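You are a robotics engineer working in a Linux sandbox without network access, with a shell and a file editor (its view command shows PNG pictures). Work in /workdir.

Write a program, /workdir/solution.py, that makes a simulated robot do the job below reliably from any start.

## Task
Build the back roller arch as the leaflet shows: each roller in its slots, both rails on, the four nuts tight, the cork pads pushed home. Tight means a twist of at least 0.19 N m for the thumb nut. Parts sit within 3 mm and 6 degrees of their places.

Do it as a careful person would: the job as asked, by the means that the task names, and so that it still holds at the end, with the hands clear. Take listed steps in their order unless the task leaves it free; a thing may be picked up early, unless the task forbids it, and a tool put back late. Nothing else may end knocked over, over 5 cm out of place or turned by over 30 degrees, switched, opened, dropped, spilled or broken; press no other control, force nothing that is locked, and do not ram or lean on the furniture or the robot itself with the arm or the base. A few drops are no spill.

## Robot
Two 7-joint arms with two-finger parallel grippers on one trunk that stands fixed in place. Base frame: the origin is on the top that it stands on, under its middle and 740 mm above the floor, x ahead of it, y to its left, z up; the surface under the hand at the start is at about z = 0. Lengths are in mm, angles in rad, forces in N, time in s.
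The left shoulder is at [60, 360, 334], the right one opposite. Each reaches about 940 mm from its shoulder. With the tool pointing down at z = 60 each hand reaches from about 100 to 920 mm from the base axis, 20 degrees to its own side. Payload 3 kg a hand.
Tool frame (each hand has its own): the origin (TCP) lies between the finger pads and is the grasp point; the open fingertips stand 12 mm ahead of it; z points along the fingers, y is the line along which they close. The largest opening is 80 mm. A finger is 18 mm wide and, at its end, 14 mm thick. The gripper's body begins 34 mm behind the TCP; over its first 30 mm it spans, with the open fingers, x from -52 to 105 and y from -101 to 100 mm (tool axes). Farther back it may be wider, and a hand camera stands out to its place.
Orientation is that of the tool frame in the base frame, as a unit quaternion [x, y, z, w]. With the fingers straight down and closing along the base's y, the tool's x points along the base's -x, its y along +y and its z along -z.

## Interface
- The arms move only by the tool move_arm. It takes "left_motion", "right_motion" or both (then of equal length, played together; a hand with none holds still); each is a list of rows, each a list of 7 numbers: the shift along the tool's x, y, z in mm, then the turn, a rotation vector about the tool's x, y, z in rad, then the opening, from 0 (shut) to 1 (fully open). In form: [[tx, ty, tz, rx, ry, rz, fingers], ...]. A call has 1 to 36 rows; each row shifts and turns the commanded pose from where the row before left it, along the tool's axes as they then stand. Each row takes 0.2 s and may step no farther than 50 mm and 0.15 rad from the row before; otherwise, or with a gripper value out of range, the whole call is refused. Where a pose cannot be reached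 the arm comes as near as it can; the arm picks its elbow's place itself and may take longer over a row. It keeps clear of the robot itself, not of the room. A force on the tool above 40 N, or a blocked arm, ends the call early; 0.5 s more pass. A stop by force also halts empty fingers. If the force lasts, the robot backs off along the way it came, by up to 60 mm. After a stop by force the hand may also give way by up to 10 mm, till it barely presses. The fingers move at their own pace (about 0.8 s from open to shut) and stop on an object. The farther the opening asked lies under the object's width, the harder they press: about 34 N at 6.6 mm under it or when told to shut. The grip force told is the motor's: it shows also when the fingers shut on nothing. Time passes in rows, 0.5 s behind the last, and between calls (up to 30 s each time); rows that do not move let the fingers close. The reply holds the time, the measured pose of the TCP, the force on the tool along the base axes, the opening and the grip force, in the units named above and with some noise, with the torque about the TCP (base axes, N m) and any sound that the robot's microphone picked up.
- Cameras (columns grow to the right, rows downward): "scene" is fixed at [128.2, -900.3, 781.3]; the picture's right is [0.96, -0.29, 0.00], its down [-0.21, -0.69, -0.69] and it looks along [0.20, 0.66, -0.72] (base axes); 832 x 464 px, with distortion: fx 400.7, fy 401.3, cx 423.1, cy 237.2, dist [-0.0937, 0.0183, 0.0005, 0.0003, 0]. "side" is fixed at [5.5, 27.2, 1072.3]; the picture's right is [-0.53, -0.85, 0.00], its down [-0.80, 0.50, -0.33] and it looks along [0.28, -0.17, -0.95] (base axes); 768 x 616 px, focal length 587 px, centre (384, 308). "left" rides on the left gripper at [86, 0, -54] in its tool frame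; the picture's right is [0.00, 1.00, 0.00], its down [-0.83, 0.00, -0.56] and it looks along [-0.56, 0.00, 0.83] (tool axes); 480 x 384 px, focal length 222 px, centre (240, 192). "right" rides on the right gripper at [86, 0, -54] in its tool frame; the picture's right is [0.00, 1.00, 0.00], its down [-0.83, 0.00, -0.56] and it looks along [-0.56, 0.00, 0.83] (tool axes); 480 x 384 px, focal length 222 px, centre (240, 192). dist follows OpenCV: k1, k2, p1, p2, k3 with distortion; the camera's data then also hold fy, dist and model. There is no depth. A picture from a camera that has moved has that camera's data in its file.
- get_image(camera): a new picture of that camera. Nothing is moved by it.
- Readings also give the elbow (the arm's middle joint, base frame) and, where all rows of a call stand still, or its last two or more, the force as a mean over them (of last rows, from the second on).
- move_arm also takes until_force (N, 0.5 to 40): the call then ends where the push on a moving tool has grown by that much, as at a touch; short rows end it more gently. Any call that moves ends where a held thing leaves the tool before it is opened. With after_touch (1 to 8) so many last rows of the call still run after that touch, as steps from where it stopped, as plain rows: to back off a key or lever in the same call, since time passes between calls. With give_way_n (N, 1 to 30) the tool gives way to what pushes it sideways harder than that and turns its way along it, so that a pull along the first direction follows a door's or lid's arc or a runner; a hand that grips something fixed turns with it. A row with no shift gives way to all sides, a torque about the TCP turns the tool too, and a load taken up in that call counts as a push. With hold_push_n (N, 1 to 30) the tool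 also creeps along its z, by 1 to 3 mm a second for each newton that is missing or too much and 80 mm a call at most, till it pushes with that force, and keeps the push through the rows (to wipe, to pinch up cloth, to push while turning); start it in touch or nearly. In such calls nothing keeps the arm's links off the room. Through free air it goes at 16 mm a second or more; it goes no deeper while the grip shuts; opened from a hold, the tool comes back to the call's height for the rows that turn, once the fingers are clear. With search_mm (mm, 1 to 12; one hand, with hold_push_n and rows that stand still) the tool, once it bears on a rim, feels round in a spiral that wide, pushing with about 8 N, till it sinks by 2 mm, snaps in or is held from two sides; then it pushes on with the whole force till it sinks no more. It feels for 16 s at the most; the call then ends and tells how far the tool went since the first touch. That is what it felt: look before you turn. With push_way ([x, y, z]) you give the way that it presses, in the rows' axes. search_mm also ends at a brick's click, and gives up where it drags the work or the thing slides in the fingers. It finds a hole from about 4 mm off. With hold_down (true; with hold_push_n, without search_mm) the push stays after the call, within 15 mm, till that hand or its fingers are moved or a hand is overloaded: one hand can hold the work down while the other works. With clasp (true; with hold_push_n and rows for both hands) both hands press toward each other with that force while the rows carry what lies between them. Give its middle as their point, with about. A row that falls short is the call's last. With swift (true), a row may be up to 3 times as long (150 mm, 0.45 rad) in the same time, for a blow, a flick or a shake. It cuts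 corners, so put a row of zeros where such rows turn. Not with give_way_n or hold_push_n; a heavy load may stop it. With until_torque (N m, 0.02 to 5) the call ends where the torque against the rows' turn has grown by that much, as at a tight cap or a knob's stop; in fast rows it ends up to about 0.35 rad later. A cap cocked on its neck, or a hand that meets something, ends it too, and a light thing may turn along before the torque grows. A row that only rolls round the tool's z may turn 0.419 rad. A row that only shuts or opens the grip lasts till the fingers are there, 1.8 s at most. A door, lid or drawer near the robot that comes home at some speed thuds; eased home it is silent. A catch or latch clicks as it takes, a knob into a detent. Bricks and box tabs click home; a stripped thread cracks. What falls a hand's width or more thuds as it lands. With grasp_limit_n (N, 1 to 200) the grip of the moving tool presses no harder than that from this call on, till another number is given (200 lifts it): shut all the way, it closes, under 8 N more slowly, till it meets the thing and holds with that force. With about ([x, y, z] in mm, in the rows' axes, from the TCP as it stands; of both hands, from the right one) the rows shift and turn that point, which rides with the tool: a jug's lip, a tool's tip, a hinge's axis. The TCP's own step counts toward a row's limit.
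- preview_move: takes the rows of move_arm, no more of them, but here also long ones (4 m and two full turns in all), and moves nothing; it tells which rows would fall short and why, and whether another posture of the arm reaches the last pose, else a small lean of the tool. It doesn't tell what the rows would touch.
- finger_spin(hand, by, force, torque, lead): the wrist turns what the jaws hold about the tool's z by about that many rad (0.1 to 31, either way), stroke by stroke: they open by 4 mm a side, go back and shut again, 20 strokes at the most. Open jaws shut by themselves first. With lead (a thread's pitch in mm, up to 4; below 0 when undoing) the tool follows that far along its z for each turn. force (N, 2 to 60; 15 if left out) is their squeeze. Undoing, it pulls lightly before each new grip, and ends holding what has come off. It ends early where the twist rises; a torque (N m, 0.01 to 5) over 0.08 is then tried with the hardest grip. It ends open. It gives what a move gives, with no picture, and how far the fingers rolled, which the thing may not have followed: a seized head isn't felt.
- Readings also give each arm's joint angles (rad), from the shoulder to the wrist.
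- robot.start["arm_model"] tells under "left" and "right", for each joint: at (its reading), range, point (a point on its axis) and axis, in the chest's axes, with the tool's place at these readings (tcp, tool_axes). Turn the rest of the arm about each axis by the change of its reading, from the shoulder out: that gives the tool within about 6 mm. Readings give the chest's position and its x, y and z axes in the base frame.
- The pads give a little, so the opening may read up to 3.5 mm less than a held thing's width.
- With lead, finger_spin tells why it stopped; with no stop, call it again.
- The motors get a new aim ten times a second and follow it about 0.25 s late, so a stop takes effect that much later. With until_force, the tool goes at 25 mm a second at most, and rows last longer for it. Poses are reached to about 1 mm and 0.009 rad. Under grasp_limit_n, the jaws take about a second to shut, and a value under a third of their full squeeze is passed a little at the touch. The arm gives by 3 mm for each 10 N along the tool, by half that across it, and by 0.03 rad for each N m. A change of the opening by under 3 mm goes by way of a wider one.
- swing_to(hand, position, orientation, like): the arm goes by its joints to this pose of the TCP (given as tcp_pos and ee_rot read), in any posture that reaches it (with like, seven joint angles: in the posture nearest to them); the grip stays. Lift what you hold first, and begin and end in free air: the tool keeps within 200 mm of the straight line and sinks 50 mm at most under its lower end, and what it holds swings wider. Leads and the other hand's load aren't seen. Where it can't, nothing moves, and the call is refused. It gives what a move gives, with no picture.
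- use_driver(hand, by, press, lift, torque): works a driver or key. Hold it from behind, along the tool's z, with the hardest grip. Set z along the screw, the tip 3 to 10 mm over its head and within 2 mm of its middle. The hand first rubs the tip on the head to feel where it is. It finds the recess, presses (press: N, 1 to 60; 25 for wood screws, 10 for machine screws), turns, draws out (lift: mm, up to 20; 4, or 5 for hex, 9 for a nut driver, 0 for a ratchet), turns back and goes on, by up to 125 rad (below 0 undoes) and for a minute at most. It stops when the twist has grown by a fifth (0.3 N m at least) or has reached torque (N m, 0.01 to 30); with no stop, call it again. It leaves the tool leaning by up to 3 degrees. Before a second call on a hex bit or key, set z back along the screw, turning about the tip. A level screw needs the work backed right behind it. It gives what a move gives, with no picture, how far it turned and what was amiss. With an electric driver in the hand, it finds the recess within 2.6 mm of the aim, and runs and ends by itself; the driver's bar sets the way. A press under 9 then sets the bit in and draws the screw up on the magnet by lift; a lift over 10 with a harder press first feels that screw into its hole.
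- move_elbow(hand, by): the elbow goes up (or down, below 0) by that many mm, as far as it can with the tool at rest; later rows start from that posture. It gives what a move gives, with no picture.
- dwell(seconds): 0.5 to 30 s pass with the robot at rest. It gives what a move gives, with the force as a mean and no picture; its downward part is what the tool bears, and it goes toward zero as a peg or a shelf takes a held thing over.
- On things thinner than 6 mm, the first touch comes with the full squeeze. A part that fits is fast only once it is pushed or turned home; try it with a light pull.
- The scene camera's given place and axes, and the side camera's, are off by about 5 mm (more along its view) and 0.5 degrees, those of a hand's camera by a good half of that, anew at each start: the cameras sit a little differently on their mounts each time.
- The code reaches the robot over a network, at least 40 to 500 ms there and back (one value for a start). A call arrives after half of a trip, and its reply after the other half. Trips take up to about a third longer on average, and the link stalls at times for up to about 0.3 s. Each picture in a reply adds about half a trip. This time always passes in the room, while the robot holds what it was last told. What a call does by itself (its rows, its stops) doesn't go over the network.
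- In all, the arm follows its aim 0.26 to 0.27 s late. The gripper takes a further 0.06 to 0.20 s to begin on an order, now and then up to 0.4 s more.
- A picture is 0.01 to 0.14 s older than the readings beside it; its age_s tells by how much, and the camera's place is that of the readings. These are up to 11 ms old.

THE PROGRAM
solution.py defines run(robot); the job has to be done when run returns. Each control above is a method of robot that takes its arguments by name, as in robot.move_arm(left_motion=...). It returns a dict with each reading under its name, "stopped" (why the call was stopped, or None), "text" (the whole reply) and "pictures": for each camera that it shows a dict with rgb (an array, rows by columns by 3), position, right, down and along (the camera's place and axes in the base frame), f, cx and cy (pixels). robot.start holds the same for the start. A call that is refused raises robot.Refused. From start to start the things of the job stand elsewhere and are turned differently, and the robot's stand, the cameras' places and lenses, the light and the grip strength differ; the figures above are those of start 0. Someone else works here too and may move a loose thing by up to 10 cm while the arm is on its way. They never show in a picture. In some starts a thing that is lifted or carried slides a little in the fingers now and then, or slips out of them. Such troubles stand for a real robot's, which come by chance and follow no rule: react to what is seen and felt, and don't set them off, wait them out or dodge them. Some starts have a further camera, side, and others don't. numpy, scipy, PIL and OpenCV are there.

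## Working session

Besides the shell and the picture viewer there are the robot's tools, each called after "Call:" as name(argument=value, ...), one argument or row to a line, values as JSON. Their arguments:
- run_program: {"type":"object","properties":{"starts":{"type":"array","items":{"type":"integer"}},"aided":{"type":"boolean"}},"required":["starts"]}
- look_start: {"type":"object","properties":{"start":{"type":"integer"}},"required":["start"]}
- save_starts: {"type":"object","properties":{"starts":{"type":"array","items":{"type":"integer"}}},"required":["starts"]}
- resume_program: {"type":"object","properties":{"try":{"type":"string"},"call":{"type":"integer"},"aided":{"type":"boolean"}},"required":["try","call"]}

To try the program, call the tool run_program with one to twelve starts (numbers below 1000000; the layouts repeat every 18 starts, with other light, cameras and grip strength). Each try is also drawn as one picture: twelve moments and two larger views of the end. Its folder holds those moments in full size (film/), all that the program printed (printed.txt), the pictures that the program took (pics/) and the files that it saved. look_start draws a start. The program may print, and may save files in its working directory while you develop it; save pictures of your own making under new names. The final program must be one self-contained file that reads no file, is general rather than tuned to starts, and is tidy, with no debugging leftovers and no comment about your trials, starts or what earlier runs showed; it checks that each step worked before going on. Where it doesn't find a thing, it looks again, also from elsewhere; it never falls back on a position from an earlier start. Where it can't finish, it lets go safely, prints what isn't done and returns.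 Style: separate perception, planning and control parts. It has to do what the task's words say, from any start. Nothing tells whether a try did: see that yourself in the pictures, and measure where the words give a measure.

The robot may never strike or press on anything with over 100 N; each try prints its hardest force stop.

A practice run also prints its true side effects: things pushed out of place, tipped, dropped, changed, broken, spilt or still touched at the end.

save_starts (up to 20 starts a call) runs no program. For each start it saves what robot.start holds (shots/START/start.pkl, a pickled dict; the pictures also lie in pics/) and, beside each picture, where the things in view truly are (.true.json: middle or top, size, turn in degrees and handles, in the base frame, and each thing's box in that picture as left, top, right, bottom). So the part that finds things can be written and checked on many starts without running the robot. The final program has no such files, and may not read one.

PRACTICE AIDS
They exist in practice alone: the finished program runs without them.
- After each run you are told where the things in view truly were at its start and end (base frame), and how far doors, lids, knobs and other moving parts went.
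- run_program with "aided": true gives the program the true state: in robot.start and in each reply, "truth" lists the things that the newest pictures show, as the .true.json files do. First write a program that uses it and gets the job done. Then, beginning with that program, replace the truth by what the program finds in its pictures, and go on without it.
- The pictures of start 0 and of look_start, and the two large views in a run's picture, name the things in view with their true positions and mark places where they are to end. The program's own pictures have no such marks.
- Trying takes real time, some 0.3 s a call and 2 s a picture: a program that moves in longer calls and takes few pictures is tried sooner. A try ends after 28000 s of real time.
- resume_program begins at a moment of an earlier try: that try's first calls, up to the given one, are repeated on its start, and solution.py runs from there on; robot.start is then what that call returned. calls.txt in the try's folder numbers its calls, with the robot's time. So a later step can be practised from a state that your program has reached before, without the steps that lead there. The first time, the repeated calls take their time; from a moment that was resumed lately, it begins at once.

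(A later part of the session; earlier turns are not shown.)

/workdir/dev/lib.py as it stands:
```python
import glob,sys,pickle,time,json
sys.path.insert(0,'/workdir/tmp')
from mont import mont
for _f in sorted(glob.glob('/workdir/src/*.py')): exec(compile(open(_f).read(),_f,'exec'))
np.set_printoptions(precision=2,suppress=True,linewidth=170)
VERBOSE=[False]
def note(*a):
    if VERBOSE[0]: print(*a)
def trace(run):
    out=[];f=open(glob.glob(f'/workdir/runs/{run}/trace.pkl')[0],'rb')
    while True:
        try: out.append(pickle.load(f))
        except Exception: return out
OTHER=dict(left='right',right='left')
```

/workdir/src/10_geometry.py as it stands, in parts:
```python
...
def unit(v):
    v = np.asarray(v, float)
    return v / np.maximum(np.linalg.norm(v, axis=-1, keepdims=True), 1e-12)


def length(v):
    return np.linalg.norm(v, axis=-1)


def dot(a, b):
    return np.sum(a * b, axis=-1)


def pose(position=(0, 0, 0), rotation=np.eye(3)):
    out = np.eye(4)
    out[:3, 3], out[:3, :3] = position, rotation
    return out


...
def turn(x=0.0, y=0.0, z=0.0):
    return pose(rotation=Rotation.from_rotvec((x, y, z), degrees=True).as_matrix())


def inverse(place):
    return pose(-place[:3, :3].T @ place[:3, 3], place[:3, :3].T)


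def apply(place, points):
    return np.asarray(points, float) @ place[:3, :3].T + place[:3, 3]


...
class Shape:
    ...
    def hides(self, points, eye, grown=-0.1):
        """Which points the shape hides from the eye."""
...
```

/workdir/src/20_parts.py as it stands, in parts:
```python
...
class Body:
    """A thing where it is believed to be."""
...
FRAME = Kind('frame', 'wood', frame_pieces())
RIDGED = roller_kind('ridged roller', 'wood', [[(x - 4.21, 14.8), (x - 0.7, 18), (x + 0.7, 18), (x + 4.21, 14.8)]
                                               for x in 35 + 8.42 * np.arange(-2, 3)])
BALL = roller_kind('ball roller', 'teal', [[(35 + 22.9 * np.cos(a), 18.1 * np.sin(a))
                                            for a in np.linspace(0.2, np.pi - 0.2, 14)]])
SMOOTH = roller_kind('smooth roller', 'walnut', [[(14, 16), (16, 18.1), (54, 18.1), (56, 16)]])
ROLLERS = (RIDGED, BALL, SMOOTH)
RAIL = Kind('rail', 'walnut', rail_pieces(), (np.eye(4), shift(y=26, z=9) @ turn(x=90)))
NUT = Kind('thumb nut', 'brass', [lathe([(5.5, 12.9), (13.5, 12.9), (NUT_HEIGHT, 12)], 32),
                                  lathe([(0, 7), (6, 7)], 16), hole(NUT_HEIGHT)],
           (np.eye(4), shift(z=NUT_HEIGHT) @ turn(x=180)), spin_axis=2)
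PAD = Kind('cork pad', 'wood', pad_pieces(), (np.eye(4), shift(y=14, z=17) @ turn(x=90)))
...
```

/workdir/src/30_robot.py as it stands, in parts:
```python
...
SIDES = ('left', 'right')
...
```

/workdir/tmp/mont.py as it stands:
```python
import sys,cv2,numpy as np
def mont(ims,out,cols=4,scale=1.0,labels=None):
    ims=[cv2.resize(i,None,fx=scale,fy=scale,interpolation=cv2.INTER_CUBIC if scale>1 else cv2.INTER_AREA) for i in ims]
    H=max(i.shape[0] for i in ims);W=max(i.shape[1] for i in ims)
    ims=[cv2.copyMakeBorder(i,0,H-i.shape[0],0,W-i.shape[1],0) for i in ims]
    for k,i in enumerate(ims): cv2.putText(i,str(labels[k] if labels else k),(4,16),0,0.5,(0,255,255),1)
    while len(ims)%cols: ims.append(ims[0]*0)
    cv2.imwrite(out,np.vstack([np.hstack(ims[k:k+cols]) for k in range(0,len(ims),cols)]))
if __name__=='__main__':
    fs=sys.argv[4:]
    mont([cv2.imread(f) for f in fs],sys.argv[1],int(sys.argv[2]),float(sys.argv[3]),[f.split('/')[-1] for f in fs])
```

View /workdir/tmp/m.png

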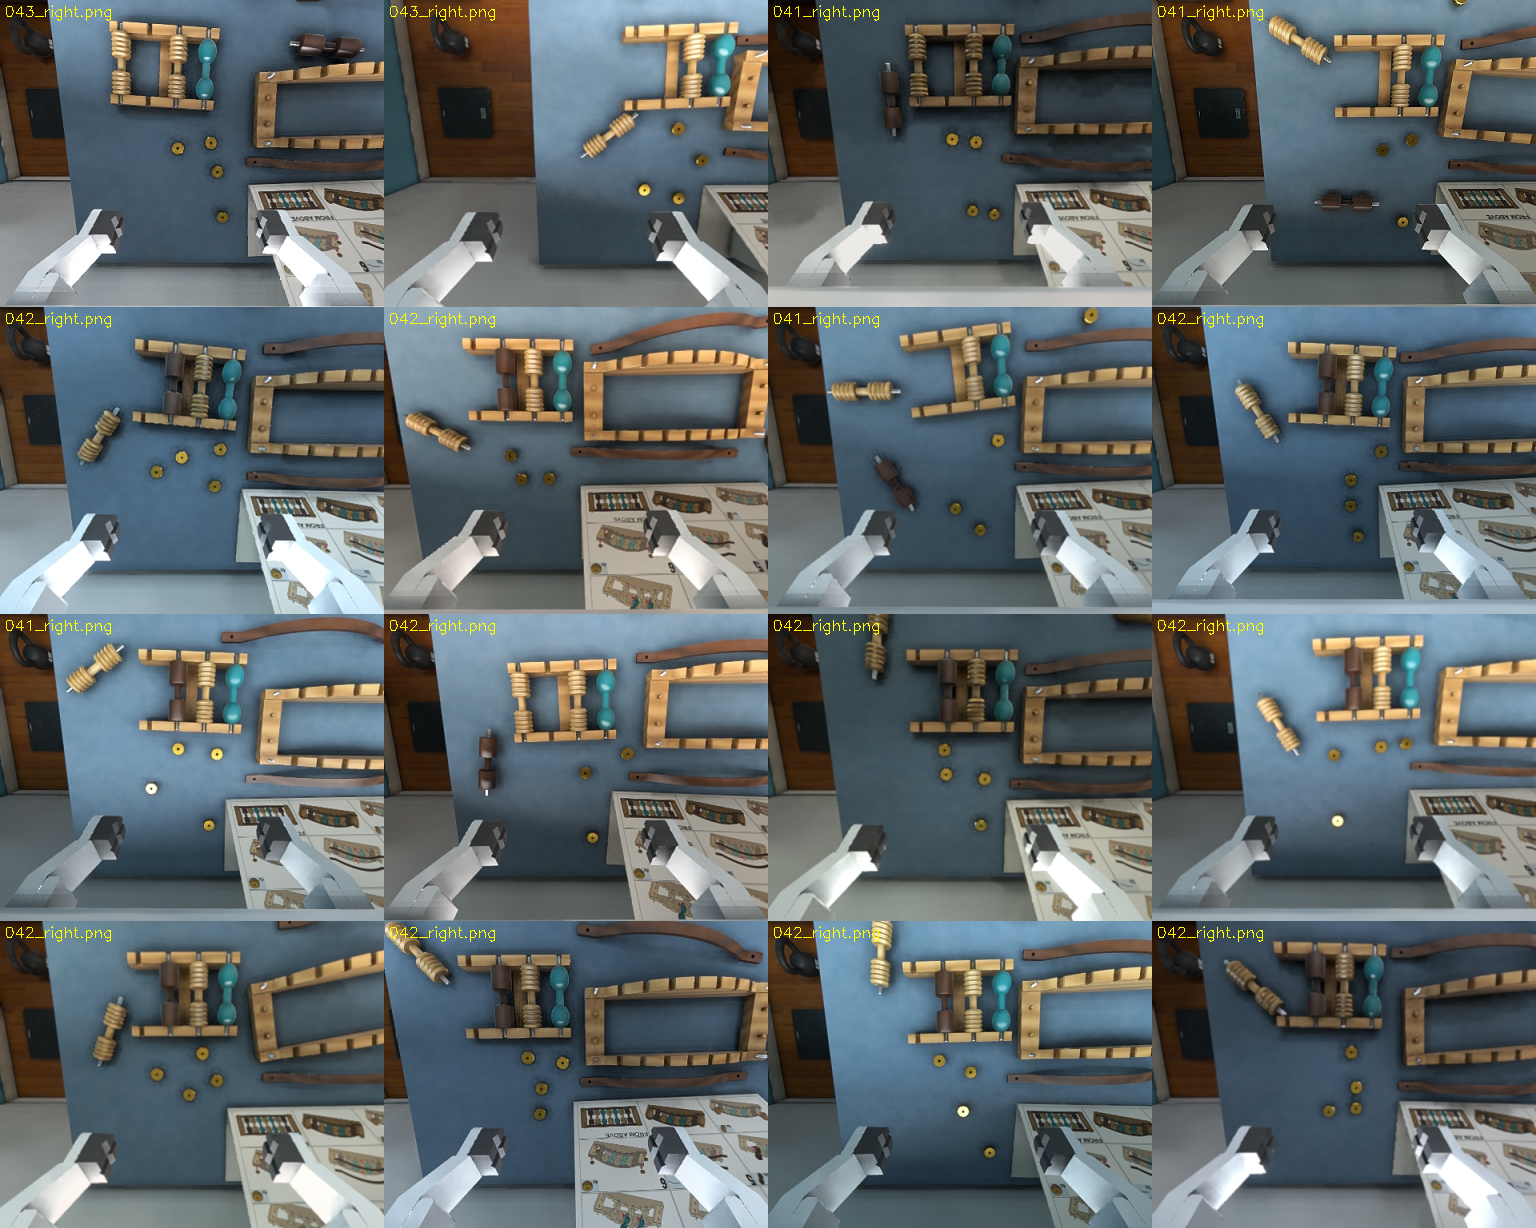

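```bash
cd /workdir && cat >> dev/lib.py <<'E'
TRUEKIND={'arch frame':FRAME,'smooth roller':SMOOTH,'ridged roller':RIDGED,'ball roller':BALL,'curved rail':RAIL,'cork pad':PAD,'thumb nut':NUT}
def truebody(t):
    k=TRUEKIND[t['name']];T=turn(z=t['yaw']+(90 if k in ROLLERS or k is PAD else 0));T[:3,3]=t['centre']-k.middle
    return Body(k,T)
def truths(T):
    d={}
    for n,k,r in T:
        if isinstance(r,dict):
            for t in r.get('truth',[]):
                if t['name'] in TRUEKIND: d[t['name'],tuple(np.round(np.array(t['centre'])/1))]=truebody(t)
    return list(d.values())
def shots(T):
    out=[];last=T[0][2]
    for i,(n,k,r) in enumerate(T):
        if n=='get_image':
            p=dict(r['pictures'][k['camera']]);p['rgb']=cv2.imdecode(p['rgb'],1);out.append((k['camera'],p,last,i))
        elif isinstance(r,dict) and 't' in r: last=r
    return out
SURVEYS=sorted([d.split('/')[-1] for d in glob.glob('/workdir/runs/009*')+glob.glob('/workdir/runs/01[01]_*')],key=lambda s:int(s.split('start')[1])%18)
E
cd dev && cat > t10.py <<'E'
from lib import *
S={}
for run in SURVEYS:
    T=trace(run);B=truths(T);P=shots(T)
    for side in SIDES:
        F=[]
        for s,p,last,_ in P:
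            if s!=side: continue
            C=pose(p['position'],np.stack([p['right'],p['down'],p['along']],1));L=np.log(cv2.GaussianBlur(p['rgb'].astype(np.float32),(0,0),0.7)+10)
            f=np.dstack([L[...,0]-L[...,1],L[...,2]-L[...,1],L[...,1]]);F.append((C,f))
        a=np.vstack([f[::4,::4].reshape(-1,3) for C,f in F]);ref=np.median(a[(a[:,1]-a[:,0]>0.12)],0)
        print(run[4:],side[0],ref,end=' | ' if side=='left' else '\n')
        for C,f in F:
            def samp(W,name):
                q=apply(inverse(C),W);q=q[(q[:,2]>30)&(length(q)<550)];uv=np.round(q[:,:2]/q[:,2:]*222.4+(239.5,191.5)).astype(int);uv=uv[(uv>=0).all(1)&(uv<(480,250)).all(1)]
                S.setdefault(name,[]).append(f[uv[:,1],uv[:,0]]-ref)
            for b in B:
                if b.pose[0,3]<200: continue
                pts,n=b.kind.skin;W=apply(b.pose,pts);n=n@b.pose[:3,:3].T;k=(dot(n,unit(C[:3,3]-W))>0.7)&(n[:,2]>0.5)
                if b.kind in ROLLERS: k&=np.abs(np.abs(pts[:,0])-35)<14
                if b.kind is RAIL: k&=(np.abs(pts[:,1])<4)&(np.abs(pts[:,0])<155)
                if b.kind is FRAME: k&=(np.abs(pts[:,0])>155)&(np.abs(pts[:,0])<178)&(np.abs(pts[:,1])<50)
                if b.kind is NUT: k&=np.abs(length(pts[:,:2])-7.5)<2
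                samp(W[k],b.kind.name)
                if b.kind is FRAME:
                    g=np.random.rand(500,3)*(400,800,0)+(200,b.pose[1,3]-500,0);g=g[(g[:,0]<490)|(g[:,1]<b.pose[1,3]-300)]
                    for o in B: g=g[~o.hides(g,C[:3,3],5)]
                    samp(g[(g[:,0]>400)|(np.abs(g[:,1]-b.pose[1,3])<180)],'table')
import matplotlib
E
sed -i 's/^import matplotlib//' t10.py; cat >> t10.py <<'E'
ims=[]
for k,v in S.items():
    v=np.vstack(v);print(k,len(v),np.percentile(v,[2,16,50,84,98],axis=0).T.round(2).tolist())
    for j,rg in((1,(-2,.5)),(2,(-2,1.5))):
        H=np.histogram2d(v[:,j],v[:,0],100,[rg,(-1.25,1.25)])[0];im=cv2.applyColorMap((np.log1p(H)/np.log1p(H.max())*255).astype(np.uint8),cv2.COLORMAP_TURBO);im[:,10::20]//=2;im[::20]//=2;ims.append((j,k,im))
ims.sort(key=lambda t:t[0])
mont([i[2] for i in ims],'/workdir/tmp/m.png',8,2,[i[1] for i in ims])
E
OMP_NUM_THREADS=1 python3 t10.py
```

```text
start18 l [-0.24  0.17  4.57] | start18 r [-0.21  0.15  4.5 ]
start1 l [-0.2   0.16  4.78] | start1 r [-0.2   0.14  4.69]
start20 l [-0.18  0.13  4.86] | start20 r [-0.18  0.11  4.88]
start21 l [-0.15  0.09  4.28] | start21 r [-0.19  0.1   4.26]
start22 l [-0.28  0.16  4.86] | start22 r [-0.2  0.1  4.7]
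start23 l [-0.24  0.16  4.34] | start23 r [-0.27  0.17  4.61]
start24 l [-0.18  0.1   4.74] | start24 r [-0.15  0.08  4.75]
start25 l [-0.25  0.15  4.55] | start25 r [-0.24  0.14  4.65]
start26 l [-0.26  0.18  4.53] | start26 r [-0.28  0.17  4.66]
start27 l [-0.19  0.14  4.95] | start27 r [-0.23  0.14  4.94]
start28 l [-0.19  0.09  4.65] | start28 r [-0.18  0.11  4.87]
start11 l [-0.15  0.12  4.93] | start11 r [-0.22  0.15  4.83]
start30 l [-0.2   0.07  4.41] | start30 r [-0.21  0.08  4.48]
start31 l [-0.23  0.12  4.84] | start31 r [-0.22  0.13  4.93]
start32 l [-0.21  0.11  4.79] | start32 r [-0.22  0.1   4.58]
start33 l [-0.21  0.15  4.52] | start33 r [-0.24  0.17  4.52]
start34 l [-0.22  0.13  4.83] | start34 r [-0.27  0.15  4.75]
start35 l [-0.24  0.17  4.5 ] | start35 r [-0.22  0.16  4.4 ]
frame 63395 [[0.35, 0.41, 0.44, 0.47, 0.51], [-0.64, -0.57, -0.52, -0.46, -0.35], [-0.26, 0.09, 0.27, 0.41, 0.54]]
table 16682 [[-0.04, -0.02, 0.01, 0.03, 0.07], [-0.06, -0.02, -0.0, 0.01, 0.03], [-0.83, -0.36, -0.09, 0.09, 0.23]]
smooth roller 26810 [[0.25, 0.34, 0.42, 0.49, 0.55], [-0.38, -0.31, -0.25, -0.19, -0.14], [-0.92, -0.62, -0.38, -0.15, 0.25]]
ridged roller 16787 [[0.29, 0.35, 0.39, 0.42, 0.45], [-0.62, -0.55, -0.47, -0.38, -0.28], [-0.25, 0.06, 0.29, 0.49, 0.71]]
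ball roller 22184 [[-0.84, -0.7, -0.53, -0.26, -0.0], [-0.12, -0.1, -0.08, -0.07, -0.05], [-0.33, -0.03, 0.2, 0.4, 0.63]]
cork pad 24922 [[0.36, 0.43, 0.44, 0.46, 0.48], [-0.57, -0.55, -0.53, -0.51, -0.33], [-0.4, -0.07, 0.14, 0.29, 0.45]]
rail 43508 [[0.25, 0.31, 0.42, 0.51, 0.56], [-0.41, -0.35, -0.27, -0.17, -0.14], [-0.69, -0.47, -0.25, 0.01, 0.21]]
thumb nut 7655 [[0.1, 0.23, 0.37, 0.42, 0.47], [-1.19, -1.05, -0.93, -0.38, -0.11], [-0.67, -0.38, 0.03, 0.56, 0.82]]
```

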